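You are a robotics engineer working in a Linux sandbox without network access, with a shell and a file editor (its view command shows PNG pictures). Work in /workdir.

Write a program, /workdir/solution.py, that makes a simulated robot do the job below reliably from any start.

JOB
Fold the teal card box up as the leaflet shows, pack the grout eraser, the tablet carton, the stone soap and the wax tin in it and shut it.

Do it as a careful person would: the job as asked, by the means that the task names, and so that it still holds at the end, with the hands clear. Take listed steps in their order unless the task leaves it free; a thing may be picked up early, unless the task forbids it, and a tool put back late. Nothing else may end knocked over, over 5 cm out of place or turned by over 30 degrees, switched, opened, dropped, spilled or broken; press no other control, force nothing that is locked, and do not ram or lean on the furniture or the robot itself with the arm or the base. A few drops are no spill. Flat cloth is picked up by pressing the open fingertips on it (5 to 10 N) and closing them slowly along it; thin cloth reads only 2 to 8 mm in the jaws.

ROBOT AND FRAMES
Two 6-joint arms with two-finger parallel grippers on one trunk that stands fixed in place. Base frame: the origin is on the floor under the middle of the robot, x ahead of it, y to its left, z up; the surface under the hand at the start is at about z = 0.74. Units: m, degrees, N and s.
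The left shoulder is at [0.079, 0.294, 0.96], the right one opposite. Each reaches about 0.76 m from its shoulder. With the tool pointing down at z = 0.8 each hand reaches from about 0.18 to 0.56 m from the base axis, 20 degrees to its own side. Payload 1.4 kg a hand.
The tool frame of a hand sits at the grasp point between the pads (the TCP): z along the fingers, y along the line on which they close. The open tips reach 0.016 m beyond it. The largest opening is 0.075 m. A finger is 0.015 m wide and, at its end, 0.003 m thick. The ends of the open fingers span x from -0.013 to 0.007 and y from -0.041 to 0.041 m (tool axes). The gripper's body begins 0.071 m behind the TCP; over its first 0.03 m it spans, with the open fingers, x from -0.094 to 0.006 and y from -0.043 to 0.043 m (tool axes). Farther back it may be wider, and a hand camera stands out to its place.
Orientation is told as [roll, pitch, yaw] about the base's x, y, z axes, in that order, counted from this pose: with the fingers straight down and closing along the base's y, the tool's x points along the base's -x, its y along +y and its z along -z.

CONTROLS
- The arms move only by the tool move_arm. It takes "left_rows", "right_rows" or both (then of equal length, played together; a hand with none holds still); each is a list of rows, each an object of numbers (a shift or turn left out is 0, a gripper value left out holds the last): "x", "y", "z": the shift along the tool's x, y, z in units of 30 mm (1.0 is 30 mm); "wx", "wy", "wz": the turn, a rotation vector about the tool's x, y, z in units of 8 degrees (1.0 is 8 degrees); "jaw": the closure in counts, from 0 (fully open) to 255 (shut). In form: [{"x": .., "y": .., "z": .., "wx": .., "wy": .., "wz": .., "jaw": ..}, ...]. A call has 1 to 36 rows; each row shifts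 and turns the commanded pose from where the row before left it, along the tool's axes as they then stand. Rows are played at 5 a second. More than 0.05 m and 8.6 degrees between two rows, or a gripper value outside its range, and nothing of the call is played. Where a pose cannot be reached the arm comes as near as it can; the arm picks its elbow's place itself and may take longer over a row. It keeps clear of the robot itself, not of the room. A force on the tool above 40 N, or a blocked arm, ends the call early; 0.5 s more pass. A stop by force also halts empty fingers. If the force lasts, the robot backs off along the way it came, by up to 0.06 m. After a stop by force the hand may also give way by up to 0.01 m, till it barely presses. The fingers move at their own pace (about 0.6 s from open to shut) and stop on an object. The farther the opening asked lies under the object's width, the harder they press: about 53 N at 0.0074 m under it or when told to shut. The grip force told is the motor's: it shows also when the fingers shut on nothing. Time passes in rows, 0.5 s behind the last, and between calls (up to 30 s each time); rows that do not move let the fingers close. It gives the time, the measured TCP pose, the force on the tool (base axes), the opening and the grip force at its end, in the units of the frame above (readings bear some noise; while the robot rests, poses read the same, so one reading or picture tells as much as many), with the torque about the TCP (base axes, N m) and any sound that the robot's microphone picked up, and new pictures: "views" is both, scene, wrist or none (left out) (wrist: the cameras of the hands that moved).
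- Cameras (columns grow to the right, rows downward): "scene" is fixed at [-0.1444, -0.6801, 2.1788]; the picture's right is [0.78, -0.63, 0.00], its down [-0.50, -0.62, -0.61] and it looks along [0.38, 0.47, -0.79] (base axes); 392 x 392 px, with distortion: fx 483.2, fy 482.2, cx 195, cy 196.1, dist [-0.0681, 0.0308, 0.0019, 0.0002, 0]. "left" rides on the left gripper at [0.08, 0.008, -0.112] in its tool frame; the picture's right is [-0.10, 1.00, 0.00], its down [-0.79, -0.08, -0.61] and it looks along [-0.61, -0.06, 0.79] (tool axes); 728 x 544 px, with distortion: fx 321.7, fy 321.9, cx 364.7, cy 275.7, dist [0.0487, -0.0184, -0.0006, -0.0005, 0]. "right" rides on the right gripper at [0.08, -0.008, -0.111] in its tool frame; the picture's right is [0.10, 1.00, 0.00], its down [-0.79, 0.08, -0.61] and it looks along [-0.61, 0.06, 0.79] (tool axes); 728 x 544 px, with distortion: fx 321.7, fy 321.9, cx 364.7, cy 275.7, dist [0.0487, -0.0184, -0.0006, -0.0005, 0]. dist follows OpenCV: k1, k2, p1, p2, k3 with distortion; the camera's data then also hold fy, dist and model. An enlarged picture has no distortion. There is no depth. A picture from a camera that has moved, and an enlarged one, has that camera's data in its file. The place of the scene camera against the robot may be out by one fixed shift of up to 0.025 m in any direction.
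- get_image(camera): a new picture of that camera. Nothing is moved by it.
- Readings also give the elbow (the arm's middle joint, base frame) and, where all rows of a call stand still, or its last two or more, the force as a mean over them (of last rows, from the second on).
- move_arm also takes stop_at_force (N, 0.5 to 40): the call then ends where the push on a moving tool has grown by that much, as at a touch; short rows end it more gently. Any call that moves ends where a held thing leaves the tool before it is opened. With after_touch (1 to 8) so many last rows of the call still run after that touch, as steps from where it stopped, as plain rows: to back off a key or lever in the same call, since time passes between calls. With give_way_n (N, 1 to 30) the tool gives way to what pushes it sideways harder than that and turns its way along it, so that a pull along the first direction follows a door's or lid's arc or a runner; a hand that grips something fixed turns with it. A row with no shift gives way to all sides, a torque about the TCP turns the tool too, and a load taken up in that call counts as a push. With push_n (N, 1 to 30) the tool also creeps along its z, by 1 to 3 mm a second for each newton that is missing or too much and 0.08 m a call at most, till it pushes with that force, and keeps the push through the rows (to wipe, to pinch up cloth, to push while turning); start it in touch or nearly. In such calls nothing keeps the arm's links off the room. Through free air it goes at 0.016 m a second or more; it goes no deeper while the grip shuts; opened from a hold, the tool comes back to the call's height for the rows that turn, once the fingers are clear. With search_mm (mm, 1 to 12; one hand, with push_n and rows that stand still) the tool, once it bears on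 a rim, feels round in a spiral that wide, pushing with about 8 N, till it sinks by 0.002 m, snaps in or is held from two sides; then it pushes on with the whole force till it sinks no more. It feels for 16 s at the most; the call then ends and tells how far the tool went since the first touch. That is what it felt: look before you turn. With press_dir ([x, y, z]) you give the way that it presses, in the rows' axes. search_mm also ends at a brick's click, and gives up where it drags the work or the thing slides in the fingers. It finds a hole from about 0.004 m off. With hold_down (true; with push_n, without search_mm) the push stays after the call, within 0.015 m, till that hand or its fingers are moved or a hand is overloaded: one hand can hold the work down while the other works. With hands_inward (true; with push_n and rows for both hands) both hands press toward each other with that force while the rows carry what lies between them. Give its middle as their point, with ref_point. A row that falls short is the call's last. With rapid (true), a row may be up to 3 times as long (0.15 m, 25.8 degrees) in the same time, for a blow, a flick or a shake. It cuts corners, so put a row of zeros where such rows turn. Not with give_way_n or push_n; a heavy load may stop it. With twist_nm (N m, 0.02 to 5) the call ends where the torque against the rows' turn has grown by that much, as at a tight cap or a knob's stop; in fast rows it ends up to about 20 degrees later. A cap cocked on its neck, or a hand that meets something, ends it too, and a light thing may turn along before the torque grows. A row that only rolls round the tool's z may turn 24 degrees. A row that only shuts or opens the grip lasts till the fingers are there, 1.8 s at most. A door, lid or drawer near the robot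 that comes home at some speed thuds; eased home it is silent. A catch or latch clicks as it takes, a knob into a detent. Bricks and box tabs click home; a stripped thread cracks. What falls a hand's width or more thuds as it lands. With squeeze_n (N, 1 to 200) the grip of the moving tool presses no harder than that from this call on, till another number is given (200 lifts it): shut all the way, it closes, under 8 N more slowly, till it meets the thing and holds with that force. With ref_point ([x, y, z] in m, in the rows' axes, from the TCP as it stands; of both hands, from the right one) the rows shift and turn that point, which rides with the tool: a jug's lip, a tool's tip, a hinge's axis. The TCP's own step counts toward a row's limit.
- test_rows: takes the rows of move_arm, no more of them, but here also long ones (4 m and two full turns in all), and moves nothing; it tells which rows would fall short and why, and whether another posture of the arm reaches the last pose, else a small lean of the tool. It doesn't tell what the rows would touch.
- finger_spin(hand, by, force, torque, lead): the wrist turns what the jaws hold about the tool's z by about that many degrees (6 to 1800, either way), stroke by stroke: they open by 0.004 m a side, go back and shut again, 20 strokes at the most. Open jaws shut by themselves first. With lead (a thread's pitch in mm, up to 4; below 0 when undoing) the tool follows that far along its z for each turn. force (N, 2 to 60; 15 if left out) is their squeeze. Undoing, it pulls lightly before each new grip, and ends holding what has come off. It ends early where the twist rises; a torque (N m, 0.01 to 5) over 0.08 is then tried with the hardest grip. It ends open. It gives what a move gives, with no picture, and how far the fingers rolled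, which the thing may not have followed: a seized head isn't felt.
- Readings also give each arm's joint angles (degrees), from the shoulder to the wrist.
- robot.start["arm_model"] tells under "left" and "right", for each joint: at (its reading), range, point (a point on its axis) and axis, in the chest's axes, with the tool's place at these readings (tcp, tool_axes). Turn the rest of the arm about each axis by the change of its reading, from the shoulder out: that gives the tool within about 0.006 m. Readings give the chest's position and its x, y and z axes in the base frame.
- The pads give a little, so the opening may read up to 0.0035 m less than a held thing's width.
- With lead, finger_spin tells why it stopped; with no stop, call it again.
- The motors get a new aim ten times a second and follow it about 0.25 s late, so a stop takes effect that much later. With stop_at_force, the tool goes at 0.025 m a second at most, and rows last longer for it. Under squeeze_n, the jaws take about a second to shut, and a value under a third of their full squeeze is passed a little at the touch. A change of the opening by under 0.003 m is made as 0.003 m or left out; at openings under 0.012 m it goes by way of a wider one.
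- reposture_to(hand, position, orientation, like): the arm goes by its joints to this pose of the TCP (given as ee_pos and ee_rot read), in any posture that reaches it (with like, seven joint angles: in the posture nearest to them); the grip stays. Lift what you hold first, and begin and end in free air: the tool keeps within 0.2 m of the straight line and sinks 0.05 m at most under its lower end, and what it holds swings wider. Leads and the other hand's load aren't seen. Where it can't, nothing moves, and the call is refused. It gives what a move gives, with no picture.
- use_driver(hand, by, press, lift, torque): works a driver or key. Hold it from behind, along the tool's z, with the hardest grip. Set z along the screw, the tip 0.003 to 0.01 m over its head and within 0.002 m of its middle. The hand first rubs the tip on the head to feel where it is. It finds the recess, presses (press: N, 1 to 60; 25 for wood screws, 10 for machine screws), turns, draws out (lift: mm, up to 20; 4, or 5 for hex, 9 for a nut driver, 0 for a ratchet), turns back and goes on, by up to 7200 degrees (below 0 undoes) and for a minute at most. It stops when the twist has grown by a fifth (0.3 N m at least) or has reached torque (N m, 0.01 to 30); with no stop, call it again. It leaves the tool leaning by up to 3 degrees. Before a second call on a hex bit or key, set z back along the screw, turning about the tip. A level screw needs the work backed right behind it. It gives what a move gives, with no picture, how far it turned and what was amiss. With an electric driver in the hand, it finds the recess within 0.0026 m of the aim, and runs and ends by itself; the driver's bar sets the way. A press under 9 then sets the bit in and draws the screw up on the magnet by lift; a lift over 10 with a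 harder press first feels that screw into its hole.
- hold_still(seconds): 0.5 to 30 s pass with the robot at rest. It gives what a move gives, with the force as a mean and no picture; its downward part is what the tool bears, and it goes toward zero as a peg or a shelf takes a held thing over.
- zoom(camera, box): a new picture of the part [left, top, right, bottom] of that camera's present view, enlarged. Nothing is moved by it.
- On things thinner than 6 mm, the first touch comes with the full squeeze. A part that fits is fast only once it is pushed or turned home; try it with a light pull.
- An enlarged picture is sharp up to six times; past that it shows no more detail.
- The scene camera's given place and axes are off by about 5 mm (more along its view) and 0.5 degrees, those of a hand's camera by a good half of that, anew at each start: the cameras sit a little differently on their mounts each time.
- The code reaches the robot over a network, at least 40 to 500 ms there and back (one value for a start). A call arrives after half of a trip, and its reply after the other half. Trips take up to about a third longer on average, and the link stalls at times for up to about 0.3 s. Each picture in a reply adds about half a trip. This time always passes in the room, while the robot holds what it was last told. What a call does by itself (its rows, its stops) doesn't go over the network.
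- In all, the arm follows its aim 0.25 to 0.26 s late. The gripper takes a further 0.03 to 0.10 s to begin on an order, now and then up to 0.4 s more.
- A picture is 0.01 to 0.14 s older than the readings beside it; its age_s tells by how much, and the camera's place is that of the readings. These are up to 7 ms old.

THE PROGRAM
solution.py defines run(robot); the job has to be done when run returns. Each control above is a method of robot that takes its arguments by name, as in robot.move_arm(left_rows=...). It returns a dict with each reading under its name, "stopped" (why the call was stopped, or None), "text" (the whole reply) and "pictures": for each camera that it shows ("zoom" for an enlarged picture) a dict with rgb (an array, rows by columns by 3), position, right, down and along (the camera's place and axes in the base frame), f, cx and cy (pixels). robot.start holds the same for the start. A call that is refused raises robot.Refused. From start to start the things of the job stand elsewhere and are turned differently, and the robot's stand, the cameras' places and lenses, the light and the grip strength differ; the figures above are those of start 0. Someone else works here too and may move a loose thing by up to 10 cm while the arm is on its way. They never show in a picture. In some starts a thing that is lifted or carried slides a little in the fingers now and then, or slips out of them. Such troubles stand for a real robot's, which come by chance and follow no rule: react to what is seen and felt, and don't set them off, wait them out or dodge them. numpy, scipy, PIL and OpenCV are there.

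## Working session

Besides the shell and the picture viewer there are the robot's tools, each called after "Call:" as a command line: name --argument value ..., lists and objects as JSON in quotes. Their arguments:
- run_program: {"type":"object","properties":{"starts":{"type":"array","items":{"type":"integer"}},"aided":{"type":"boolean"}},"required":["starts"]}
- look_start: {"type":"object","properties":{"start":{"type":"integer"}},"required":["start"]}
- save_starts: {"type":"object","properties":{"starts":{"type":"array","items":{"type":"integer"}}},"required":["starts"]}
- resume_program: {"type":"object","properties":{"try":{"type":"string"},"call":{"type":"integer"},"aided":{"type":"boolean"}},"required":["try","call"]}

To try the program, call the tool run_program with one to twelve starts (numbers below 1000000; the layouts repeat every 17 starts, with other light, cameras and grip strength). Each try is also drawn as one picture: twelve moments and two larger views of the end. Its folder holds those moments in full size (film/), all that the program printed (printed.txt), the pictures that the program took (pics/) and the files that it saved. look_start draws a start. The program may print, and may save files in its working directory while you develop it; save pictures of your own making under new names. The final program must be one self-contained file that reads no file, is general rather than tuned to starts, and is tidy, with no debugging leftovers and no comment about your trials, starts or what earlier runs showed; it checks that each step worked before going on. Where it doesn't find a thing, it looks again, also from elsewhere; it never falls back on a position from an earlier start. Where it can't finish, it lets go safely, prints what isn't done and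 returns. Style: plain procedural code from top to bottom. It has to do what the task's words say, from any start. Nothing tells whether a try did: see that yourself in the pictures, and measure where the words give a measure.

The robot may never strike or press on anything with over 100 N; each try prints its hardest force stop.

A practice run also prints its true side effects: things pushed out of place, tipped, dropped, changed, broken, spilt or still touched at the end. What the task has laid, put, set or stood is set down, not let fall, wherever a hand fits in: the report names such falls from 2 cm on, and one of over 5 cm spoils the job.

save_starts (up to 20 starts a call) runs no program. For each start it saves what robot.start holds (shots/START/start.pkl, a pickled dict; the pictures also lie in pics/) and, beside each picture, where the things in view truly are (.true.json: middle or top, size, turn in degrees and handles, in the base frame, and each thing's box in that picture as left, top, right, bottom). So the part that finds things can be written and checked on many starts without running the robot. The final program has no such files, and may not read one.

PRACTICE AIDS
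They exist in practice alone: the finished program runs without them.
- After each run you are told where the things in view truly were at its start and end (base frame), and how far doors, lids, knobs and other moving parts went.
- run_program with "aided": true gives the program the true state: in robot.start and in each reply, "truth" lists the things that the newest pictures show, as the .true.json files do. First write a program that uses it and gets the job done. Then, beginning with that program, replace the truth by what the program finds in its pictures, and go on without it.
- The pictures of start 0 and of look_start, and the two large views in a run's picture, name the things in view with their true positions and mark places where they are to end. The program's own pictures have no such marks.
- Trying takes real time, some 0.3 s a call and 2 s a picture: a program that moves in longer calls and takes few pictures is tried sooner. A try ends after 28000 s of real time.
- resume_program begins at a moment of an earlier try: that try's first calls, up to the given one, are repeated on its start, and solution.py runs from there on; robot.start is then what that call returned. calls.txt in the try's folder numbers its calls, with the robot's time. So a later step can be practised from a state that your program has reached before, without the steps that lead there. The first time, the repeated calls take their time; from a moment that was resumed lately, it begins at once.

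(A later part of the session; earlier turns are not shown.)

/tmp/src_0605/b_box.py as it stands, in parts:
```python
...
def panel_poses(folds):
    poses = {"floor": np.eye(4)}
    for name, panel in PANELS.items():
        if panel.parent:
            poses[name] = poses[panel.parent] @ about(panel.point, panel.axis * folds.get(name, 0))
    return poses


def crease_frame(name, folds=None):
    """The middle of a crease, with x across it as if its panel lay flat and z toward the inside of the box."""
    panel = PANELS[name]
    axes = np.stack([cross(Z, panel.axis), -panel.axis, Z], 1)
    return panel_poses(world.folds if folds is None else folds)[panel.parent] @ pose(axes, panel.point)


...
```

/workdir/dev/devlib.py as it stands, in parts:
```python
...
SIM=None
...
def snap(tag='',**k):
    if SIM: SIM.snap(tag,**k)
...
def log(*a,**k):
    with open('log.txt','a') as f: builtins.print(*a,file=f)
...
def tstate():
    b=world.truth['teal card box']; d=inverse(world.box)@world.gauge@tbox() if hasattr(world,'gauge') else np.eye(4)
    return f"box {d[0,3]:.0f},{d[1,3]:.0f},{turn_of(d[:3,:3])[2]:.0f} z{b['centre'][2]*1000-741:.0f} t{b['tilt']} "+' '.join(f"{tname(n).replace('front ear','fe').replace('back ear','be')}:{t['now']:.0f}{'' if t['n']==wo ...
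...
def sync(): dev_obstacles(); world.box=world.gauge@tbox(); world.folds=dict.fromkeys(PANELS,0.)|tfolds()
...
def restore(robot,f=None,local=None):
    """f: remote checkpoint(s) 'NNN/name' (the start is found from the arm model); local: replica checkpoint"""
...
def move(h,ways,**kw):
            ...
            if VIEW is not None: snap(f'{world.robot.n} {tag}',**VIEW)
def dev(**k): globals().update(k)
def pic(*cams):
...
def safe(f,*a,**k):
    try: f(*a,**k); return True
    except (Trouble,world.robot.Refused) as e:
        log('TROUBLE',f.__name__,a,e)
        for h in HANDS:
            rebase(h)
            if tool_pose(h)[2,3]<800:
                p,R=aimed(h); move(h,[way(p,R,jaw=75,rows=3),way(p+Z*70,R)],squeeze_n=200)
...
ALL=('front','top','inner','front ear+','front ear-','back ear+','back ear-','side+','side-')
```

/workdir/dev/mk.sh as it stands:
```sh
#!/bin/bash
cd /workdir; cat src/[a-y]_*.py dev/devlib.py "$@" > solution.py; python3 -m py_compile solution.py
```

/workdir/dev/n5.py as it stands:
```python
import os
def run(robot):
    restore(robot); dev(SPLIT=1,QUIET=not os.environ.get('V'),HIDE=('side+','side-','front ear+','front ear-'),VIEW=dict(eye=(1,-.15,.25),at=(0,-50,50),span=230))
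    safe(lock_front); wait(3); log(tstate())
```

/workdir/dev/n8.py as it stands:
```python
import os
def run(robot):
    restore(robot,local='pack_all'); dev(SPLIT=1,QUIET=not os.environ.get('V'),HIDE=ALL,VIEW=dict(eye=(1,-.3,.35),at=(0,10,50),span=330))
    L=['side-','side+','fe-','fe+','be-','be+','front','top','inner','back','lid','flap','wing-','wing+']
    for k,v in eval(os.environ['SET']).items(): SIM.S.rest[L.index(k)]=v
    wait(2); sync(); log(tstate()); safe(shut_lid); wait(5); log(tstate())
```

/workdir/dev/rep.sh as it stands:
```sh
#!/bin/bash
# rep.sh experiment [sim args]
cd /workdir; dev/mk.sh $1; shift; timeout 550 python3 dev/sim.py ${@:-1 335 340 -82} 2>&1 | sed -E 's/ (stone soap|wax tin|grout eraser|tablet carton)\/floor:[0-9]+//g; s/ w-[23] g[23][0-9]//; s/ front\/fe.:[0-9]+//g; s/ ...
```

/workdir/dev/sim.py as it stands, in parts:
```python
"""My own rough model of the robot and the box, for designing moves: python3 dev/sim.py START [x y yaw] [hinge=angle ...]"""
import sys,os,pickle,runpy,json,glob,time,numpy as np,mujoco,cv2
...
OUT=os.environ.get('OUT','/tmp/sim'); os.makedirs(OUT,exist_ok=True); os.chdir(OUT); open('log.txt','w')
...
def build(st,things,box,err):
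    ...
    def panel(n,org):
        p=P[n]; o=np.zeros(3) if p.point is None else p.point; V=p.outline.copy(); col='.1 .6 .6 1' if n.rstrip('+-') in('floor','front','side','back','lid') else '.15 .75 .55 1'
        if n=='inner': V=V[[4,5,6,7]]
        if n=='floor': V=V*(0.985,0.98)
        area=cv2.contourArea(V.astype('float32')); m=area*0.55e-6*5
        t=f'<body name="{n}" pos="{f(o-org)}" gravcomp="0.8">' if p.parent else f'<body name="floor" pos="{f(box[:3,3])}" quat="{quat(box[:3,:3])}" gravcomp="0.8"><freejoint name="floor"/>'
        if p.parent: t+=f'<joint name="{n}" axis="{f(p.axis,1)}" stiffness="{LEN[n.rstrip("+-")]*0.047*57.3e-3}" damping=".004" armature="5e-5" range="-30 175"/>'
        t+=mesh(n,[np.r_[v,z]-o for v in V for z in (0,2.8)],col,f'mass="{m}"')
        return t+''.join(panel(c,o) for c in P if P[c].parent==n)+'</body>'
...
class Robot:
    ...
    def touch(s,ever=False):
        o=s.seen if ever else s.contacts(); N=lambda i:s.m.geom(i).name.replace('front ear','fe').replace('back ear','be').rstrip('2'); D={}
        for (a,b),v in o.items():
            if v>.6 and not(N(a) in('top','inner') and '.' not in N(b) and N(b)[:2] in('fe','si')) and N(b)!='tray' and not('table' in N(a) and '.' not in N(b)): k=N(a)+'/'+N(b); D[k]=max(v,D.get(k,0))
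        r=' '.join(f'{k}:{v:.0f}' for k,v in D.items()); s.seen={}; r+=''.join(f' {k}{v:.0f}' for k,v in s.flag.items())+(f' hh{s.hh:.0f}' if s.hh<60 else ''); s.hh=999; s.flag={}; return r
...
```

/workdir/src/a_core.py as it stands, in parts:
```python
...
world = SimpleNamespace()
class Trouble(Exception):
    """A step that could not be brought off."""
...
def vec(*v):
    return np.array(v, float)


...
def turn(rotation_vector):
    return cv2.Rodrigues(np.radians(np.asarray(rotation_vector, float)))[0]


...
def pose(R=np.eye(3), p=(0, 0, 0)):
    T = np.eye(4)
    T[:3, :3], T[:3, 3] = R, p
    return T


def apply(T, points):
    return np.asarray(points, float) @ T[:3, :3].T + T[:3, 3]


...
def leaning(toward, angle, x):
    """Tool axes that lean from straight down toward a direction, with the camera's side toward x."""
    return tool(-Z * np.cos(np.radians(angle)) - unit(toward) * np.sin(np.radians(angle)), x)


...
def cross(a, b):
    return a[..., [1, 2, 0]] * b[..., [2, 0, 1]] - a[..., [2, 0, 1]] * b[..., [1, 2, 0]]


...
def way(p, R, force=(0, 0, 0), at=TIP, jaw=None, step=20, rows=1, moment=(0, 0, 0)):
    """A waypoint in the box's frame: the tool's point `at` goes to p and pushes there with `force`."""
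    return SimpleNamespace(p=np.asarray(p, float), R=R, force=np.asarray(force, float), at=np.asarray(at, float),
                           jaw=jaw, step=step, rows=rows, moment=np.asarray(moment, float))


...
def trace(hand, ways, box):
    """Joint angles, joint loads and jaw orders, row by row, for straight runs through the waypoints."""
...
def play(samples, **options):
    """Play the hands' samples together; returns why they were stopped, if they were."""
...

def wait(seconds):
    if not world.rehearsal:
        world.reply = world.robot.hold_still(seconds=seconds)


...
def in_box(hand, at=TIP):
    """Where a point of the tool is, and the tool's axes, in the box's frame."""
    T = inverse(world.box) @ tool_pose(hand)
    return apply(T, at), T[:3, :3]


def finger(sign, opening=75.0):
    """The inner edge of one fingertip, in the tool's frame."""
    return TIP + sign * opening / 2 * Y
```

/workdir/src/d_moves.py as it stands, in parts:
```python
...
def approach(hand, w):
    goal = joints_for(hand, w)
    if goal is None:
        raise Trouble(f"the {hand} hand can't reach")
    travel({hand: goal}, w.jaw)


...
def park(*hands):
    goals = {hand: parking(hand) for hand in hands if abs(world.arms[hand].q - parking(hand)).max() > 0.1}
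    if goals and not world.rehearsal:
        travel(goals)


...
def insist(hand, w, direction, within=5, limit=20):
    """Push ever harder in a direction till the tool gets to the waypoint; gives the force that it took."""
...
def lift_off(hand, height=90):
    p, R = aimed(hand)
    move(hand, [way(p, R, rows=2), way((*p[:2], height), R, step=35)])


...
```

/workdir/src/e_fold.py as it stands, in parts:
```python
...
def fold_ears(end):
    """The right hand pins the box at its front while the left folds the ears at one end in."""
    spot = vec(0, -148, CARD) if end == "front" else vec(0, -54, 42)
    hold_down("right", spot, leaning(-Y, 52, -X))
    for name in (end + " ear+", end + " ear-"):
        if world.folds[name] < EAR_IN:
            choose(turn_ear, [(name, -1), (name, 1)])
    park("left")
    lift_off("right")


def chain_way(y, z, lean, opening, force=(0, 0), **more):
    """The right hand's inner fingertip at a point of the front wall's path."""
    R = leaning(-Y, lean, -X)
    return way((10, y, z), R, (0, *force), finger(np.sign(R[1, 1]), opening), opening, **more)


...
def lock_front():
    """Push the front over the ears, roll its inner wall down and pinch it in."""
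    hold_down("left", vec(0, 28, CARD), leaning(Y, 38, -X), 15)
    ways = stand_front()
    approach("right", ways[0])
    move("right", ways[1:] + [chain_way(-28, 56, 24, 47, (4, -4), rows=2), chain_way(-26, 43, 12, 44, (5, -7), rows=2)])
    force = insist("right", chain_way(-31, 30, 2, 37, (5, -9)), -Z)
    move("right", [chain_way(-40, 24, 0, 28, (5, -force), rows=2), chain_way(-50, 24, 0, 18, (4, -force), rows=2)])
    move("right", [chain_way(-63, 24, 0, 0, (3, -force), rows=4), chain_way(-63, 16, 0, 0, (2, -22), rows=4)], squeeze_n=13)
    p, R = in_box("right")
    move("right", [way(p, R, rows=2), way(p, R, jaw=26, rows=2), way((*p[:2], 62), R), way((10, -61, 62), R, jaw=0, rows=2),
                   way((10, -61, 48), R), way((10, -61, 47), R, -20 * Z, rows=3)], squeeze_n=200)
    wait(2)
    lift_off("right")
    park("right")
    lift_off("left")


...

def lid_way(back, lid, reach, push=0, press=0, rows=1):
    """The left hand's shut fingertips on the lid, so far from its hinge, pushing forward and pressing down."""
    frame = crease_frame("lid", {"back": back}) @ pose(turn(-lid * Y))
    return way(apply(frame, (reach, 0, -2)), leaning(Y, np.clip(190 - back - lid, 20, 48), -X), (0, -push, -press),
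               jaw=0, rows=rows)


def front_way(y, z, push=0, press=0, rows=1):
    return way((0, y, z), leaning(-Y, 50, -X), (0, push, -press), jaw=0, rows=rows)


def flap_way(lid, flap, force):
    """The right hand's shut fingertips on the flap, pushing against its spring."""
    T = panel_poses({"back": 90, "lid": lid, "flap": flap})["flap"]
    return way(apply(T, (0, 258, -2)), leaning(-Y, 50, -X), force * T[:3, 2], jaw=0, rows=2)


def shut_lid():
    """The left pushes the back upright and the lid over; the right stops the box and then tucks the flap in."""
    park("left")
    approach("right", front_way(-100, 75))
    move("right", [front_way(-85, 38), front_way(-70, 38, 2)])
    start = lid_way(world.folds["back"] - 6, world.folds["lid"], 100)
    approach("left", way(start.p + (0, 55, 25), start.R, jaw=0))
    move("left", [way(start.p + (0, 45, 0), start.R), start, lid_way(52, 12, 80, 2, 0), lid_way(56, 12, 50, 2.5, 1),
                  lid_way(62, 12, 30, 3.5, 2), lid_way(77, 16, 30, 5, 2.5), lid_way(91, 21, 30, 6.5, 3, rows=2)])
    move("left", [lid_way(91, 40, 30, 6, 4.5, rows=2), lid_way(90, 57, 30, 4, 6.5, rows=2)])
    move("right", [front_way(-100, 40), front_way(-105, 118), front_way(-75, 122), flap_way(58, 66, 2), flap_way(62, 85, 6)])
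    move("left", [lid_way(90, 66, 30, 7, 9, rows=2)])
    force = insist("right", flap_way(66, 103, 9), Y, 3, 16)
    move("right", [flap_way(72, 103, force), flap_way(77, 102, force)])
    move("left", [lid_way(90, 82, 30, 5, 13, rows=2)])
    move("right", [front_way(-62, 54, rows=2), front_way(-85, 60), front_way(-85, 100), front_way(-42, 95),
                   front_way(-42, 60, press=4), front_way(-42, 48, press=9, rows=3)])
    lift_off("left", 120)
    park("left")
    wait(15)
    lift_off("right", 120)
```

```bash
cd /workdir; python3 - <<'E'
p='src/e_fold.py'; s=open(p).read()
a=s.index('    move("right", [chain_way(-40, 24'); b=s.index('    wait(2)\n    lift_off("right")')
s=s[:a]+'''    move("right", [chain_way(-40, 23, 0, 28, (5, -force), rows=2), chain_way(-50, 22, 0, 18, (4, -force), rows=2),
                   chain_way(-63, 22, 0, 0, (3, -force), rows=3)])
    move("right", [chain_way(-63, 22, 0, 0, (1, -force)), chain_way(-63, 18, 0, 0, (1, -22), rows=4)], squeeze_n=11)
    p, R = in_box("right")
    over = vec(p[0], p[1] + 1.5, 62)
    move("right", [way(p, R, rows=2), way(p, R, jaw=26, rows=2), way(over, R), way(over, R, jaw=0, rows=2),
                   way(over - 15 * Z, R), way(over - 15 * Z, R, -20 * Z, rows=3)], squeeze_n=200)
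'''+s[b:]
open(p,'w').write(s)
E
for T in 90 200 300; do TOP=$T W=200 dev/rep.sh dev/n5.py 1 365 140 -9 side+=88 side-=88 fe+=91 fe-=91 front=39 seed=$T| tail -3; done; echo retry; V=1 TOP=140 W=200 dev/rep.sh dev/n5.py 1 365 140 -9 side+=88 side-=88 fe+=91 fe-=91 front=51 top=51 inner=60 | head -14;  TOP=140 W=200 dev/rep.sh dev/n5.py 1 365 140 -9 side+=88 side-=88 fe+=91 fe-=91 front=47 top=24 inner=12
```

```text
box 0,1,0 front:24 inner:48 top:45
 sim 46 s real 8 s
   TEXT click
box 0,1,0 front:90 inner:90 top:90
 sim 45 s real 9 s
   TEXT click
box 0,1,0 front:90 inner:90 top:90
 sim 45 s real 9 s
retry
3 hold_down l [0 28 10] e[-2 -1 -1] r[0 0 0] F[1 0 2] | box 0,-0,0 front:51 inner:60 top:51 | 
4 hold_down l [0 28 3] e[-1 1 1] r[0 0 0] F[1 1 19] w-2 g40 | box -0,-0,0 front:51 inner:60 top:51 | l.f-/floor:16
6 lock_front r [10 -64 59] e[-1 -1 -2] r[0 0 0] F[-2 -4 3] w60 g0 | box 0,-0,0 front:51 inner:60 top:51 | l.f-/floor:17
7 lock_front r [10 -39 77] e[0 0 -3] r[-1 0 0] F[0 -3 -3] w60 g1 | box -0,-0,-0 front:68 inner:60 top:51 | l.f-/floor:17 r.f-/front:3
8 lock_front r [10 -28 80] e[0 0 -2] r[-1 0 0] F[-2 -10 3] w60 g2 | box -0,-0,-0 front:89 inner:60 top:51 | l.f-/floor:17 r.f-/front:6
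9 lock_front r [10 -28 56] e[-1 -6 -12] r[-2 0 0] F[-1 -6 4] w47 g2 | box 0,0,0 front:68 inner:61 top:51 | l.f-/floor:18 r.f-/front:12 r.f+/inner:1
10 lock_front r [10 -26 43] e[-1 -7 -9] r[-2 0 0] F[-1 -7 8] w46 g14 | box 0,0,0 front:74 inner:70 top:50 | l.f-/floor:18 r.f+/inner:16 r.f-/front:18
11 insist r [10 -31 30] e[-1 -6 -4] r[-2 0 0] F[-1 -7 11] w43 g42 | box 0,0,0 front:78 inner:92 top:38 | l.f-/floor:18 r.f+/inner:45 r.f-/front:46 r.f-/top:4 hh57
12 lock_front r [10 -40 23] e[-1 -1 2] r[0 0 0] F[-1 -7 12] w41 g53 | box 0,0,-0 front:80 inner:99 top:32 | l.f-/floor:21 r.f+/inner:51 r.f-/front:47 r.f-/top:13 hh54
13 lock_front r [10 -50 22] e[-1 4 3] r[1 0 0] F[0 -1 7] w40 g53 | box 0,0,-0 front:81 inner:101 top:32 | l.f-/floor:20 r.f+/inner:52 r.f-/front:46 r.f-/top:12 hh55
14 lock_front r [10 -63 22] e[-1 9 2] r[1 0 0] F[0 1 7] w39 g53 | box 0,0,0 front:82 inner:103 top:32 | l.f-/floor:20 r.f+/inner:53 r.f-/front:49 r.f-/top:8 hh56
15 lock_front r [10 -63 22] e[-1 10 0] r[2 -1 0] F[0 2 6] w41 g11 | box 0,0,0 front:82 inner:79 top:56 | l.f-/floor:20 r.f+/inner:53 r.f-/front:49 r.f-/top:4 hh55
16 lock_front r [10 -63 18] e[-1 6 -15] r[1 0 0] F[0 2 19] w23 g11 | box 0,-0,0 front:89 inner:87 top:75 | l.f-/floor:25 r.f+/inner:21 r.f-/front:23 r.f+/floor:25 hh56
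   TEXT click
box 0,-0,0 front:47 inner:12 top:24
 sim 43 s real 6 s
```

```bash
cd /workdir; V=1 SET="{'flap':57}" W=240 dev/rep.sh dev/n8.py 1 | sed 's/ wing.:91//g'
```

```text
box 0,0,0 back:36 flap:57
110 shut_lid r [0 -85 38] e[-1 -1 -2] r[0 0 0] F[-2 -4 4] | box 0,0,0 back:36 flap:57 |
111 shut_lid r [0 -70 38] e[0 5 5] r[1 0 0] F[-2 -5 5] | box -0,4,-0 back:36 flap:57 | r.f+/front:7
113 shut_lid l [0 238 74] e[0 -1 -1] r[0 0 0] F[2 1 2] | box -0,4,0 back:36 flap:57 |
114 shut_lid l [0 193 74] e[0 -1 0] r[0 0 0] F[2 0 -3] | box -0,4,0 back:36 flap:57 | r.f+/front:1
115 shut_lid l [0 131 108] e[-1 -4 2] r[-1 0 0] F[2 1 -3] | box -0,4,0 back:55 lid:14 flap:57 | r.f+/front:1 l.f-/lid:1 l.f+/lid:2
116 shut_lid l [0 113 85] e[-1 -3 0] r[-1 0 0] F[1 3 3] | box -0,3,0 back:59 lid:14 flap:57 | l.f+/lid:15 r.f+/front:3
117 shut_lid l [0 98 70] e[0 -2 0] r[0 0 0] F[2 4 4] | box -0,2,0 back:65 lid:14 flap:57 | l.f+/lid:9 r.f+/front:5
118 shut_lid l [0 77 76] e[0 -1 -4] r[0 0 -1] F[3 3 -3] | box -0,2,0 back:79 lid:18 flap:57 | l.f+/lid:7 r.f+/front:9
119 shut_lid l [0 56 75] e[0 0 -4] r[1 0 -1] F[3 5 -3] | box -0,2,0 z1 t1 back:91 lid:29 flap:57 | l.f+/lid:7 r.f+/front:6 back/be+:2 back/be-:2
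120 shut_lid l [0 48 71] e[0 3 -5] r[1 0 0] F[2 6 2] | box -0,1,0 back:91 lid:44 flap:57 | l.f+/lid:9 r.f+/front:11 back/be+:4 back/be-:4 l.f-/lid:7
121 shut_lid l [0 42 65] e[0 4 -4] r[1 0 0] F[2 4 3] | box -0,1,0 back:91 lid:58 flap:57 | l.f-/lid:11 r.f+/front:5 back/be+:2 back/be-:2
122 shut_lid r [0 -100 40] e[1 0 0] r[0 0 0] F[2 5 -5] | box -0,-3,-0 back:90 lid:55 flap:57 | l.f-/lid:13 r.f+/front:5 back/be+:2 back/be-:2
123 shut_lid r [0 -105 118] e[1 1 2] r[0 0 0] F[0 0 -2] | box 0,-7,0 back:89 lid:53 flap:57 | l.f-/lid:14 back/be+:1 back/be-:1
124 shut_lid r [0 -75 122] e[-1 0 0] r[0 0 0] F[-2 -5 4] | box 0,-9,0 back:88 lid:53 flap:57 | l.f-/lid:15
125 shut_lid r [0 -59 101] e[0 -7 -8] r[-2 1 -1] F[-1 -9 5] | box 0,-10,0 back:81 lid:64 flap:76 | l.f-/lid:18 r.f+/flap:2 r.f-/flap:2 l.f+/lid:5 wing+/be+:2 wing-/be-:2
126 shut_lid r [0 -57 87] e[0 -1 -1] r[0 0 0] F[0 -6 6] | box 0,-10,0 back:81 lid:64 flap:93 | l.f-/lid:9 r.f+/flap:7 r.f-/flap:2 wing+/be+:8 wing-/be-:7
127 shut_lid l [0 40 61] e[1 -1 0] r[0 0 0] F[3 6 5] | box -0,-10,0 back:83 lid:68 flap:89 | l.f-/lid:17 r.f+/flap:7 wing+/be+:7 wing-/be-:7
128 insist r [0 -53 74] e[0 -3 -5] r[-1 0 0] F[-2 -14 5] | box -0,-10,0 back:83 lid:69 flap:105 | l.f-/lid:13 r.f+/flap:9 wing+/be+:2 wing-/be-:2
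129 shut_lid r [0 -55 62] e[0 2 5] r[1 0 1] F[0 -9 4] | box -0,-10,0 back:84 lid:69 flap:111 | l.f-/lid:12 r.f+/flap:10 wing+/be+:5 wing-/be-:5
130 shut_lid r [0 -57 51] e[1 4 8] r[2 0 1] F[0 -8 4] | box 1,-7,1 back:84 lid:72 flap:110 | l.f-/lid:15 r.f+/flap:10 wing+/be+:8 wing-/be-:8
131 shut_lid l [0 37 53] e[1 -2 4] r[-1 0 0] F[-1 6 12] | box 1,-7,1 back:85 lid:77 flap:104 | l.f-/lid:17 r.f+/flap:9 wing+/be+:4 wing-/be-:4 l.f+/lid:2
132 shut_lid r [0 -62 54] e[1 -7 -5] r[-1 0 0] F[2 1 -3] | box 1,-7,1 back:86 lid:78 flap:85 | l.f-/lid:21 r.f+/flap:8 back/be+:1 back/be-:1 wing+/be+:4 wing-/be-:4 r.f-/top:7 l.f+/lid:8 top/flap:3
133 shut_lid r [0 -85 60] e[0 -1 -1] r[0 0 0] F[2 5 -4] | box 1,-7,0 back:90 lid:74 flap:60 | l.f+/lid:4 l.f-/lid:18 r.f+/flap:6 top/flap:5 wing+/be+:3 wing-/be-:3
134 shut_lid r [0 -85 100] e[1 1 3] r[0 0 0] F[-1 0 -2] | box 1,-8,0 back:90 lid:75 flap:60 | l.f-/lid:14
135 shut_lid r [0 -42 95] e[-1 1 1] r[0 0 0] F[-2 -5 4] | box 1,-8,0 back:90 lid:76 flap:60 | l.f-/lid:15
136 shut_lid r [0 -42 60] e[0 -3 1] r[0 0 0] F[0 -3 9] | box 1,-9,0 back:89 lid:84 flap:49 | l.f-/lid:17 r.f-/lid:11 front/flap:5 top/flap:8
137 shut_lid r [0 -42 48] e[0 0 10] r[2 1 1] F[0 -6 17] | box 1,-8,0 back:87 lid:88 flap:36 | r.f-/lid:18 top/flap:13 l.f-/lid:19 wing+/be+:4 wing-/be-:4
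138 lift_off l [0 37 53] e[3 -2 1] r[0 0 0] F[0 -1 -4] | box 1,-8,0 back:87 lid:88 flap:36 | r.f-/lid:17 top/flap:13 l.f-/lid:14 wing+/be+:3 wing-/be-:3
139 lift_off l [0 37 120] e[2 -2 3] r[0 -1 0] F[0 -1 -2] | box 1,-8,0 back:87 lid:88 flap:37 | r.f-/lid:17 top/flap:11
142 lift_off r [0 -42 48] e[0 4 12] r[3 0 1] F[0 -4 7] | box 1,-6,0 back:90 lid:84 flap:49 | r.f-/lid:17 top/flap:13 back/be+:1 back/be-:1 wax tin/inner:1
143 lift_off r [0 -42 120] e[0 5 8] r[1 0 0] F[0 0 -1] | box 2,-15,0 back:75 lid:61 flap:63 | r.f-/lid:6 top/flap:6 back/be+:3 back/be-:3 front/flap:5 wing+/be+:3 wing-/be-:3 r.f-/flap:3
box 2,-15,0 back:75 lid:61 flap:64
 sim 357 s real 16 s
```

```bash
cd /workdir; python3 - <<'E'
p='src/e_fold.py'; s=open(p).read()
a=s.index('def flap_way'); b=s.index('def shut_lid')
s=s[:a]+'''def flap_way(lid, flap, push, press=0):
    """The right hand's shut fingertips on the flap, pushing against its spring."""
    T = panel_poses({"back": 88, "lid": lid, "flap": flap})["flap"]
    return way(apply(T, (0, 254, -2)), leaning(-Y, 50, -X), push * T[:3, 2] - press * Z, jaw=0, rows=2)


'''+s[b:]
a=s.index('    move("left", [lid_way(91, 40')
s=s[:a]+'''    move("left", [lid_way(91, 40, 30, 6, 4.5, rows=2), lid_way(91, 56, 38, 3.5, 5.5, rows=2)])
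    move("right", [front_way(-100, 40), front_way(-105, 120), front_way(-72, 126), flap_way(58, 64, 1.5), flap_way(62, 80, 5)])
    move("left", [lid_way(91, 66, 38, 7, 7, rows=2)])
    force = insist("right", flap_way(67, 100, 9), Y, 3, 15)
    move("left", [lid_way(91, 76, 38, 8, 11, rows=2)])
    insist("right", flap_way(80, 100, force, 3), -Z, 3, 10)
    move("left", [lid_way(91, 86, 38, 6, 17, rows=2)])
    move("right", [front_way(-66, 54, rows=2), front_way(-85, 60), front_way(-85, 95), front_way(-42, 90),
                   front_way(-42, 56, press=4), front_way(-42, 48, press=9, rows=3)])
    lift_off("left", 120)
    park("left")
    wait(15)
    lift_off("right", 120)
'''
open(p,'w').write(s)
p='dev/sim.py'; s=open(p).read()
s=s.replace('''*0.047*57.3e-3}''','''*0.047*57.3e-3*float(os.environ.get('K',1))}''')
open(p,'w').write(s)
E
cat > dev/n8.py <<'E'
import os
def run(robot):
    restore(robot,local='pack_all'); dev(SPLIT=1 if os.environ.get('V') else 0,QUIET=not os.environ.get('V'),HIDE=ALL)
    if os.environ.get('P'): dev(VIEW=dict(eye=(1,-.3,.35),at=(0,10,50),span=330))
    L=['side-','side+','fe-','fe+','be-','be+','front','top','inner','back','lid','flap','wing-','wing+']
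    for k,v in eval(os.environ.get('SET',"{'flap':57}")).items(): SIM.S.rest[L.index(k)]=v
    wait(2); sync(); e=eval(os.environ.get('ERR','0,0,0,0')); world.box=world.box@pose(turn(e[3]*Z),e[:3]); safe(shut_lid); wait(5); sync(); log(tstate())
E
cat > dev/many.sh <<'E'
#!/bin/bash
# many.sh experiment "sim args" "ENV1" "ENV2" ...
cd /workdir; cat src/[a-y]_*.py dev/devlib.py $1 > /tmp/many.py; A=$2; shift 2
printf '%s\n' "$@" | xargs -d '\n' -P2 -I{} bash -c 'o=$(mktemp -d); r=$(env {} OUT=$o SOL=/tmp/many.py timeout 300 python3 dev/sim.py '"$A"' 2>&1 | grep -v "^ sim" | tr "\n" ";" | cut -c1-'${W:-200}'); echo "{} => $r"; rm -r $o'
E
chmod +x dev/many.sh; V=1 W=240 dev/rep.sh dev/n8.py 1 | sed 's/ wing.:91//g' | tail -23;  dev/many.sh dev/n8.py 1 MU=.35 MU=.75 K=.7 K=1.35 ERR=0,4,3,0 ERR=0,-4,-3,2 ERR=3,4,-3,-2 ERR=-3,-4,3,0 PAD=.6
```

```text
122 shut_lid r [0 -100 40] e[1 0 0] r[0 0 0] F[2 4 -5] | box -0,-15,-0 back:86 lid:51 flap:57 | l.f-/lid:23 r.f+/front:5 back/be+:6 back/be-:6 l.f+/lid:10
123 shut_lid r [0 -105 120] e[1 1 2] r[0 0 0] F[0 0 -2] | box -0,-20,-0 back:83 lid:50 flap:57 | l.f+/lid:11 l.f-/lid:1
124 shut_lid r [0 -72 126] e[-1 1 1] r[0 0 0] F[-2 -5 4] | box -0,-22,-0 back:82 lid:50 flap:57 | l.f+/lid:11
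125 shut_lid r [0 -52 109] e[-2 -2 -6] r[-1 0 0] F[-2 -5 3] | box -0,-24,-0 back:81 lid:50 flap:57 | l.f+/lid:11
126 shut_lid r [0 -53 95] e[-1 1 -6] r[-1 0 0] F[1 0 2] | box -0,-26,-0 back:79 lid:50 flap:57 | l.f+/lid:11
127 shut_lid l [0 32 64] e[0 -7 3] r[-2 0 0] F[2 4 4] | box -0,-29,-0 back:86 lid:47 flap:58 | l.f+/lid:18 r.f+/flap:6
128 insist r [0 -51 81] e[1 9 5] r[2 -1 0] F[-1 -5 3] | box -0,-33,0 back:83 lid:46 flap:58 | l.f+/lid:14 r.f+/flap:3
129 shut_lid l [0 29 57] e[0 -8 11] r[-3 0 0] F[-2 9 13] | box -0,-34,0 back:86 lid:42 flap:61 | l.f+/lid:18 r.f+/flap:4
130 insist r [0 -56 53] e[3 11 5] r[2 -1 0] F[0 0 1] | box 0,-35,0 back:87 lid:48 flap:56 | l.f+/lid:25 r.f+/flap:7
131 insist r [0 -56 53] e[1 8 0] r[1 -1 0] F[1 0 2] | box 1,-36,-0 back:87 lid:50 flap:57 | l.f+/lid:14 r.f+/flap:2
132 shut_lid l [0 28 51] e[2 -13 13] r[-4 0 1] F[-3 8 26] | box 1,-37,-0 back:86 lid:55 flap:53 | l.f+/lid:22 r.f+/flap:3
133 shut_lid r [0 -66 54] e[0 -6 -8] r[-1 0 0] F[2 4 -6] | box 1,-37,-0 back:90 lid:55 flap:50 | l.f+/lid:24 r.f+/flap:4 back/be+:1 back/be-:1
134 shut_lid r [0 -85 60] e[-1 -6 -7] r[-2 0 -1] F[2 4 -6] | box 1,-37,-0 back:90 lid:63 flap:53 | l.f+/lid:25 r.f+/flap:4
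135 shut_lid r [0 -85 95] e[-2 -9 -12] r[-2 1 0] F[0 -2 -5] | box 1,-37,-0 back:91 lid:56 flap:45 | l.f+/lid:31 r.f+/flap:8 back/be+:2 back/be-:2
136 shut_lid r [0 -42 90] e[-2 -23 -24] r[-5 1 -1] F[-1 -13 4] | box 1,-37,-0 back:79 lid:63 flap:95 | l.f+/lid:29 r.f+/flap:8 back/be+:1 back/be-:1 wing+/be+:3 wing-/be-:3
137 shut_lid r [0 -42 56] e[-5 -21 -25] r[-5 2 -1] F[1 -3 3] | box 1,-37,-0 back:81 lid:64 flap:66 | l.f+/lid:28 r.f+/flap:11 wing+/be+:10 wing-/be-:9 r.f-/top:6
138 shut_lid r [0 -42 48] e[-5 -18 -19] r[-4 0 0] F[0 -5 12] | box 1,-37,-0 back:81 lid:64 flap:59 | l.f+/lid:39 r.f+/flap:10 r.f-/top:11 wing+/be+:4 wing-/be-:1
139 lift_off l [0 28 51] e[3 -9 10] r[-3 0 1] F[-1 1 7] | box 1,-37,-0 back:81 lid:64 flap:57 | l.f+/lid:37 r.f+/flap:8 r.f-/top:10 wing+/be+:2 wing-/be-:1
140 lift_off l [0 28 120] e[4 4 2] r[1 -1 0] F[0 1 -2] | box -0,-39,1 z4 t3 back:60 lid:41 flap:57 | l.f+/lid:16 r.f-/top:16 wing+/be+:1 wing-/be-:1 grout eraser/r.f-:3
143 lift_off r [0 -42 48] e[-8 -10 -17] r[-2 1 0] F[-1 -1 -1] | box 0,-42,0 back:51 lid:35 flap:57 | l.f+/lid:2 r.f-/top:9
144 lift_off r [0 -42 120] e[1 2 2] r[0 -1 0] F[0 0 -2] | box 0,-42,0 back:51 lid:35 flap:57 | 
box 0,0,0 back:51 lid:35 flap:57
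 sim 357 s real 12 s
MU=.35 => box 0,0,0 z-0 t0 back:46 wing-:91 lid:29 flap:57 wing+:91;
MU=.75 => box 0,0,0 z-0 t0 back:88 wing-:91 lid:96 flap:80 wing+:91;
K=1.35 => box 0,0,0 z-0 t0 back:47 wing-:91 lid:33 flap:57 wing+:91;
K=.7 => box 0,0,0 z-0 t0 back:79 wing-:91 lid:63 flap:29 wing+:91;
ERR=0,4,3,0 => box 0,0,0 z-0 t0 back:88 wing-:91 lid:96 flap:80 wing+:91;
ERR=0,-4,-3,2 => box 0,0,0 z-0 t0 back:88 wing-:91 lid:96 flap:80 wing+:91;
ERR=3,4,-3,-2 => box 0,0,0 z-0 t0 back:51 wing-:91 lid:34 flap:57 wing+:91;
ERR=-3,-4,3,0 => box 0,0,0 z-0 t0 back:36 wing-:91 lid:12 flap:57 wing+:91;
PAD=.6 =>    NEAR {} 29;   NEAR {} 28;box 0,0,0 z-0 t0 back:86 wing-:91 lid:78 flap:87 wing+:91;
```

```bash
cd /workdir; python3 - <<'E'
p='src/e_fold.py'; s=open(p).read()
a=s.index('def lid_way'); b=s.index('def front_way')
s=s[:a]+'''def lid_way(back, lid, push=0, press=0, reach=52, opening=42, rows=1):
    """The left hand's front fingertip on the lid, so far from its hinge; on a low lid both fingertips lie flat."""
    frame = crease_frame("lid", {"back": back}) @ pose(turn(-lid * Y))
    R, force = leaning(Y, min(180 - back - lid, 48), -X), vec(0, -push, -press)
    lever = frame[:3, 0] * (min(reach, 260 / max(press, 1)) - reach)
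    return way(apply(frame, (reach, 0, -2)), R, force, finger(-np.sign(R[1, 1]), opening), opening, rows=rows,
               moment=cross(lever, force))


'''+s[b:]
a=s.index('    start = lid_way(')
s=s[:a]+'''    start = lid_way(world.folds["back"] - 6, world.folds["lid"], reach=100, opening=0)
    approach("left", way(start.p + (0, 55, 25), start.R, jaw=0))
    move("left", [way(start.p + (0, 45, 0), start.R), start, lid_way(52, 12, 2, 0, 80, 0), lid_way(58, 12, 2.5, 0.5, 52, 0),
                  lid_way(68, 14, 2.5, 1, opening=20), lid_way(80, 18, 3, 1), lid_way(91, 23, 3.5, 1, rows=2),
                  lid_way(91, 40, 3.5, 2.5, rows=2), lid_way(91, 56, 3, 4, rows=2), lid_way(90, 66, 3, 7, rows=2),
                  lid_way(90, 66, 5, 16, rows=2)])
    move("right", [front_way(-105, 42), front_way(-100, 85), flap_way(66, 62, 1), flap_way(66, 80, 5)])
    move("left", [lid_way(90, 68, 8, 16, rows=2)])
    force = insist("right", flap_way(68, 100, 9), Y, 3, 15)
    together([lid_way(90, 80, 9, 18, rows=4)], [flap_way(80, 100, force, 2, rows=4)])
    together([lid_way(90, 83, 4, 18, rows=4)], [front_way(-75, 56, rows=4)])
    move("left", [lid_way(90, 92, 3, 18, rows=3)])
    move("right", [front_way(-75, 80), front_way(-42, 75), front_way(-42, 52, press=3), front_way(-42, 48, press=8, rows=3)])
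    lift_off("left", 120)
    park("left")
    wait(15)
    lift_off("right", 120)
'''
s=s.replace('def flap_way(lid, flap, push, press=0):','def flap_way(lid, flap, push, press=0, rows=2):').replace('push * T[:3, 2] - press * Z, jaw=0, rows=2)','push * T[:3, 2] - press * Z, jaw=0, rows=rows)')
open(p,'w').write(s)
p='src/a_core.py'; s=open(p).read()
s=s.replace('''def wait(seconds):''','''def together(left, right):
    stopped = play({"left": trace("left", left, world.box), "right": trace("right", right, world.box)})
    if stopped:
        raise Trouble(stopped)


def wait(seconds):''')
open(p,'w').write(s)
p='dev/devlib.py'; s=open(p).read()
s=s.replace('def dev(**k)','''_together=together
def together(l,r):
    try: _together(l,r)
    finally:
        if not world.rehearsal and not QUIET:
            log(world.robot.n,'both',*[f"{w.p.round()} e{(in_box(h,w.at)[0]-w.p).round()}" for h,w in (('left',l[-1]),('right',r[-1]))],'|',tstate(),'|',SIM.touch(True) if SIM else '')
            if VIEW is not None: snap(f'{world.robot.n} both',**VIEW)
def dev(**k)''')
open(p,'w').write(s)
E
V=1 W=220 dev/rep.sh dev/n8.py 1 | sed 's/ wing.:91//g; s/shut_lid //' | tail -32;  dev/many.sh dev/n8.py 1 MU=.35 MU=.75 K=.7 K=1.35 ERR=0,4,3,0 ERR=0,-4,-3,2 ERR=3,4,-3,-2 ERR=-3,-4,3,0 PAD=.6 | sed 's/ wing.:91//g'
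```

```text
110 r [0 -85 38] e[-1 -1 -2] r[0 0 0] F[-2 -4 4] | box 0,0,0 back:36 flap:57 |
111 r [0 -70 38] e[0 5 5] r[1 0 0] F[-2 -5 5] | box -0,4,-0 back:36 flap:57 | r.f+/front:7
113 l [0 238 74] e[0 -1 -1] r[0 0 0] F[2 1 2] | box -0,4,0 back:36 flap:57 |
114 l [0 193 74] e[0 -1 0] r[0 0 0] F[2 0 -3] | box -0,4,0 back:36 flap:57 | r.f+/front:1
115 l [0 131 108] e[-1 -4 2] r[-1 0 0] F[2 1 -3] | box -0,4,0 back:55 lid:14 flap:57 | r.f+/front:1 l.f-/lid:1 l.f+/lid:2
116 l [0 110 88] e[-1 -3 2] r[-1 0 0] F[2 3 4] | box -0,3,0 back:60 lid:16 flap:57 | l.f+/lid:7 r.f+/front:2
117 l [0 93 95] e[0 -2 -1] r[0 0 0] F[2 2 -3] w20 g1 | box -0,3,0 back:68 lid:19 flap:57 | l.f+/lid:3 r.f+/front:3 l.f-/lid:4
118 l [0 69 98] e[0 -1 -2] r[0 0 0] F[3 2 -3] w42 g1 | box -0,3,0 z1 t1 back:78 lid:25 flap:57 | l.f-/lid:3 r.f+/front:4
119 l [0 46 95] e[0 0 -2] r[0 0 0] F[3 2 -3] w42 g1 | box -0,3,0 z1 t1 back:90 lid:29 flap:57 | l.f-/lid:3 r.f+/front:4
120 l [0 33 87] e[0 2 -3] r[1 0 0] F[1 5 4] w42 g1 | box 0,2,0 back:91 lid:42 flap:57 | l.f-/lid:3 r.f+/front:4 back/be+:3 back/be-:3 l.f+/lid:9
121 l [0 23 77] e[1 3 -3] r[1 0 0] F[2 3 1] w42 g1 | box 0,2,0 back:90 lid:58 flap:57 | l.f+/lid:6 l.f-/lid:6 r.f+/front:4 back/be+:2 back/be-:2
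122 l [0 20 70] e[1 3 -2] r[1 0 0] F[0 3 4] w42 g1 | box 0,2,0 back:90 lid:66 flap:57 | l.f-/lid:5 r.f+/front:4 back/be+:2 back/be-:2 l.f+/lid:10
123 l [0 20 70] e[1 3 -2] r[1 0 0] F[0 5 13] w42 g1 | box 0,2,0 back:91 lid:67 flap:57 | l.f-/lid:5 r.f+/front:4 back/be+:2 back/be-:2 l.f+/lid:18
124 r [0 -105 42] e[0 -1 -1] r[0 0 0] F[2 5 -5] | box 0,1,0 back:91 lid:67 flap:57 | l.f+/lid:23 l.f-/lid:7 r.f+/front:4 back/be+:4 back/be-:3
125 r [0 -100 85] e[1 1 1] r[0 0 0] F[0 -1 -2] | box 0,-0,0 back:91 lid:66 flap:57 | l.f+/lid:30 l.f-/lid:7 back/be+:3 back/be-:4
126 r [0 -60 92] e[-1 0 -2] r[0 0 0] F[-2 -5 4] | box 1,-1,0 back:91 lid:66 flap:57 | l.f+/lid:24 l.f-/lid:5 back/be+:5 back/be-:5
127 r [0 -56 87] e[-1 -3 -4] r[-1 0 0] F[-2 -10 6] | box 1,-2,0 back:89 lid:70 flap:66 | l.f+/lid:25 back/be+:4 back/be-:4 l.f-/lid:3 r.f-/flap:4
128 l [0 19 68] e[2 1 -2] r[0 -1 0] F[-1 8 11] w42 g1 | box 1,-2,0 back:90 lid:69 flap:70 | l.f+/lid:18 r.f-/flap:5 r.f+/flap:3
129 insist r [0 -52 79] e[-1 -2 1] r[0 0 0] F[-2 -17 8] | box 1,-2,0 back:85 lid:75 flap:78 | l.f+/lid:19 r.f+/flap:12 r.f-/flap:3 l.f-/lid:5 wing+/be+:3 wing-/be-:3
130 both [ 0. 16. 58.] e[ 2. -1.  0.] [  0. -56.  53.] e[-0. -5.  7.] | box 1,-1,0 back:86 lid:83 flap:61 | l.f+/lid:30 l.f-/lid:35 r.f+/flap:15 back/be+:1 wing+/be+:12 wing-/be-:6 r.f-/flap:15 top/flap
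131 both [ 0. 15. 55.] e[ 2. -5.  1.] [  0. -75.  56.] e[1. 1. 1.] | box 1,-0,0 back:91 lid:81 flap:57 | l.f+/lid:40 l.f-/lid:9 r.f+/flap:9 r.f-/flap:10 front/flap:8 back/be+:2 back/be-:2 wing+/be+:3 wi
132 l [0 14 47] e[3 -14 6] r[-4 0 0] F[-1 4 22] w42 g1 | box 1,-9,-0 back:91 lid:84 flap:42 | l.f+/lid:31 back/be+:9 back/be-:9 l.f-/lid:47 front/flap:2 top/flap:19
133 r [0 -75 80] e[1 1 1] r[0 0 0] F[0 0 -2] | box 2,-14,-0 back:91 lid:85 flap:42 | l.f-/lid:60 top/flap:20 back/be+:7 back/be-:7
134 r [0 -42 75] e[-1 0 0] r[0 0 0] F[-2 -5 4] | box 3,-17,-0 back:91 lid:85 flap:42 | l.f-/lid:45 top/flap:18 back/be+:5 back/be-:5 hh32
135 r [0 -42 52] e[0 0 4] r[0 0 0] F[0 -2 8] | box 3,-19,-1 back:91 lid:85 flap:39 | l.f-/lid:46 top/flap:18 back/be+:5 back/be-:5 r.f-/lid:14 l.f+/lid:14 hh28
136 r [0 -42 48] e[0 1 7] r[1 0 0] F[0 -3 14] | box 3,-19,-1 back:90 lid:86 flap:33 | l.f-/lid:39 r.f-/lid:21 top/flap:20 back/be+:6 back/be-:6 l.f+/lid:15 hh28
137 lift_off l [0 35 48] e[9 -18 4] r[-4 -1 1] F[0 -3 3] w42 g1 | box 3,-19,-1 back:91 lid:85 flap:36 | l.f-/lid:38 r.f-/lid:21 top/flap:20 l.f+/lid:11 back/be+:6 back/be-:6 hh28
138 lift_off l [0 35 120] e[1 -2 2] r[0 0 0] F[-1 0 -3] w42 g0 | box 3,-19,-1 back:91 lid:85 flap:38 | r.f-/lid:17 top/flap:14 l.f-/lid:9 back/be+:6 back/be-:6 hh48
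141 lift_off r [0 -42 48] e[1 4 10] r[2 0 0] F[0 -3 5] | box 4,-20,-1 back:90 lid:84 flap:47 | r.f-/lid:19 top/flap:13 back/be+:6 back/be-:6
142 lift_off r [0 -42 120] e[0 6 8] r[1 0 0] F[0 1 -1] | box 4,-27,-0 back:77 lid:61 flap:57 | r.f-/lid:7 top/flap:4 back/be+:1 back/be-:1 wing+/be+:3 wing-/be-:3
box 0,0,0 back:77 lid:61 flap:57
 sim 356 s real 12 s
MU=.75 =>    NEAR {} 38;   NEAR {} 37;box 0,0,0 z-0 t0 back:78 lid:62 flap:35;
MU=.35 =>    NEAR {} 34;   NEAR {} 32;box 0,0,0 z-0 t0 back:76 lid:61 flap:52;
K=.7 =>    NEAR {} 36;   NEAR {} 37;box 0,0,0 z-0 t0 back:79 lid:63 flap:29;
K=1.35 =>    NEAR {} 33;   NEAR {} 32;box 0,0,0 z-0 t0 back:76 lid:61 flap:57;
ERR=0,4,3,0 =>    NEAR {} 34;   NEAR {} 35;box 0,0,0 z-0 t0 back:75 lid:61 flap:48;
ERR=0,-4,-3,2 =>    NEAR {} 33;   NEAR {} 31;box 0,0,0 z-0 t0 back:78 lid:62 flap:47;
ERR=3,4,-3,-2 =>    NEAR {} 31;   NEAR {} 30;box 0,0,0 z-0 t0 back:78 lid:62 flap:48;
ERR=-3,-4,3,0 =>    NEAR {} 33;   NEAR {} 34;box 0,0,0 z-0 t0 back:75 lid:61 flap:48;
PAD=.6 =>    NEAR {} 29;   NEAR {} 28;box 0,0,0 z-0 t0 back:75 lid:61 flap:60;
```

```bash
cd /workdir; python3 - <<'E'
p='src/e_fold.py'; s=open(p).read()
a=s.index('    move("right", [front_way(-105, 42)'); b=s.index('    lift_off("left", 120)')
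s=s[:a]+'''    move("right", [front_way(-105, 42), front_way(-105, 90), flap_way(66, 30, 0), flap_way(66, 60, 1.5), flap_way(67, 80, 5)])
    move("left", [lid_way(90, 66, 8, 16, rows=2)])
    force = insist("right", flap_way(68, 102, 9), Y, 3, 15)
    together([lid_way(90, 79, 9, 18, rows=4)], [flap_way(80, 102, force, 1, rows=4)])
    together([lid_way(90, 83, 4, 18, rows=4)], [front_way(-75, 54, rows=4)])
    move("left", [lid_way(90, 92, 3, 18, rows=3)])
    move("right", [front_way(-75, 80), front_way(-46, 75), front_way(-46, 52, press=3), front_way(-46, 48, press=8, rows=3)])
'''+s[b:]
s=s.replace('apply(T, (0, 254, -2))','apply(T, (0, 259, -2))')
open(p,'w').write(s)
E
V=1 W=220 dev/rep.sh dev/n8.py 1 | sed 's/ wing.:91//g; s/shut_lid //' | tail -20;  dev/many.sh dev/n8.py 1 MU=.35 MU=.75 K=.7 K=1.35 ERR=0,4,3,0 ERR=0,-4,-3,2 ERR=3,4,-3,-2 ERR=-3,-4,3,0 PAD=.6 | sed 's/ wing.:91//g'
```

```text
124 r [0 -105 42] e[0 -1 -1] r[0 0 0] F[2 5 -5] | box 0,1,0 back:91 lid:67 flap:57 | l.f+/lid:23 l.f-/lid:7 r.f+/front:4 back/be+:4 back/be-:3
125 r [0 -105 90] e[1 1 2] r[0 0 0] F[0 0 -2] | box 0,-0,0 back:91 lid:66 flap:57 | l.f+/lid:30 l.f-/lid:7 back/be+:3 back/be-:4
126 r [0 -67 102] e[0 1 1] r[0 0 0] F[-2 -5 4] | box 1,-1,0 back:91 lid:66 flap:57 | l.f+/lid:24 l.f-/lid:5 back/be+:5 back/be-:5
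127 r [0 -64 90] e[0 0 -3] r[0 0 0] F[0 -1 3] | box 1,-2,0 back:91 lid:66 flap:57 | l.f+/lid:28 back/be+:4 back/be-:4 l.f-/lid:5
128 r [0 -60 81] e[0 -3 -4] r[-1 0 0] F[-1 -9 6] | box 1,-2,0 back:89 lid:71 flap:69 | l.f+/lid:23 l.f-/lid:3 back/be+:2 back/be-:2 r.f-/flap:4 r.f+/flap:2
129 l [0 20 70] e[2 1 -3] r[1 -1 0] F[0 7 12] w42 g0 | box 1,-2,0 back:89 lid:71 flap:70 | l.f+/lid:16 r.f+/flap:4 r.f-/flap:2
130 insist r [0 -52 73] e[0 -2 2] r[0 0 0] F[-2 -17 8] | box 1,-2,0 back:85 lid:74 flap:88 | l.f+/lid:19 r.f+/flap:13 r.f-/flap:2 wing+/be+:4 wing-/be-:4
131 both [ 0. 16. 59.] e[ 2.  3. -2.] [  0. -55.  48.] e[ 0. -4. -0.] | box 1,-2,0 back:87 lid:85 flap:90 | l.f+/lid:19 r.f+/flap:16 wing+/be+:6 wing-/be-:5 inner/flap:6 r.f-/top:3
132 both [ 0. 15. 55.] e[ 2. -2. -0.] [  0. -75.  54.] e[ 0. -1. -1.] | box 1,-5,0 back:87 lid:86 flap:89 | l.f+/lid:41 r.f+/flap:12 r.f-/top:1 inner/flap:8 wing+/be+:3 wing-/be-:3 l.f-/lid:14
133 l [0 14 47] e[2 -5 1] r[-1 0 0] F[-2 4 20] w42 g0 | box 1,-6,0 back:88 lid:93 flap:84 | l.f+/lid:32 l.f-/lid:13 inner/flap:10 wing+/be+:5 wing-/be-:5
134 r [0 -75 80] e[1 1 1] r[0 0 0] F[-1 0 -2] | box 1,-6,0 back:88 lid:93 flap:83 | l.f+/lid:14 l.f-/lid:3 inner/flap:5 wing+/be+:1 wing-/be-:1
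135 r [0 -46 75] e[-1 0 0] r[0 0 0] F[-2 -5 4] | box 1,-6,0 back:88 lid:93 flap:83 | l.f+/lid:15 l.f-/lid:3 inner/flap:5 wing+/be+:1 wing-/be-:1 hh45
136 r [0 -46 52] e[-2 -6 -9] r[-2 1 -1] F[0 0 4] | box 1,-6,0 back:88 lid:95 flap:81 | l.f+/lid:27 l.f-/lid:2 inner/flap:5 wing+/be+:5 wing-/be-:5 r.f-/lid:2 hh46
137 r [0 -46 48] e[-2 -6 -6] r[-2 1 0] F[0 -2 11] | box 1,-7,0 back:88 lid:96 flap:80 | l.f+/lid:25 r.f-/lid:9 inner/flap:8 wing+/be+:4 wing-/be-:4 floor/flap:10 hh57
138 lift_off l [0 35 48] e[2 -3 0] r[0 0 0] F[-1 0 1] w42 g0 | box 1,-6,0 back:88 lid:96 flap:80 | l.f+/lid:20 r.f-/lid:13 floor/flap:11 inner/flap:5 wing+/be+:6 wing-/be-:6 hh56
139 lift_off l [0 35 120] e[1 -2 2] r[0 0 0] F[-1 0 -3] w42 g0 | box 2,-5,-0 back:88 lid:96 flap:80 | r.f-/lid:10 floor/flap:8 inner/flap:5 wing+/be+:5 wing-/be-:5
142 lift_off r [0 -46 48] e[-1 -4 -6] r[-1 0 -1] F[0 -1 2] | box 3,-5,-0 back:88 lid:96 flap:80 | r.f-/lid:10 floor/flap:8 inner/flap:5 wing+/be+:5 wing-/be-:5
143 lift_off r [0 -46 120] e[2 1 2] r[0 0 0] F[0 0 -2] | box 3,-5,-0 back:88 lid:96 flap:80 | inner/flap:4 wing+/be+:2 wing-/be-:2 r.f-/lid:1
box 0,0,0 back:88 lid:96 flap:80
 sim 357 s real 16 s
MU=.75 =>    TEXT force;TROUBLE shut_lid () force;box 0,0,0 z-0 t0 back:86 lid:78 flap:87;
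MU=.35 => box 0,0,0 z-0 t0 back:88 lid:96 flap:80;
K=.7 => box 0,0,0 z-0 t0 back:88 lid:96 flap:80;
K=1.35 =>    TEXT force;TROUBLE shut_lid () force;box 0,0,0 z-0 t0 back:86 lid:78 flap:87;
ERR=0,4,3,0 =>    NEAR {} 36;   NEAR {} 37;box 0,0,0 z-0 t0 back:75 lid:61 flap:51;
ERR=0,-4,-3,2 => box 0,0,0 z-0 t0 back:88 lid:96 flap:80;
ERR=3,4,-3,-2 => box 0,0,0 z-0 t0 back:88 lid:96 flap:80;
ERR=-3,-4,3,0 =>    NEAR {} 35;   NEAR {} 36;box 0,0,0 z-0 t0 back:75 lid:61 flap:53;
PAD=.6 =>    TEXT force;TROUBLE shut_lid () force;box 0,0,0 z-0 t0 back:86 lid:78 flap:87;
```

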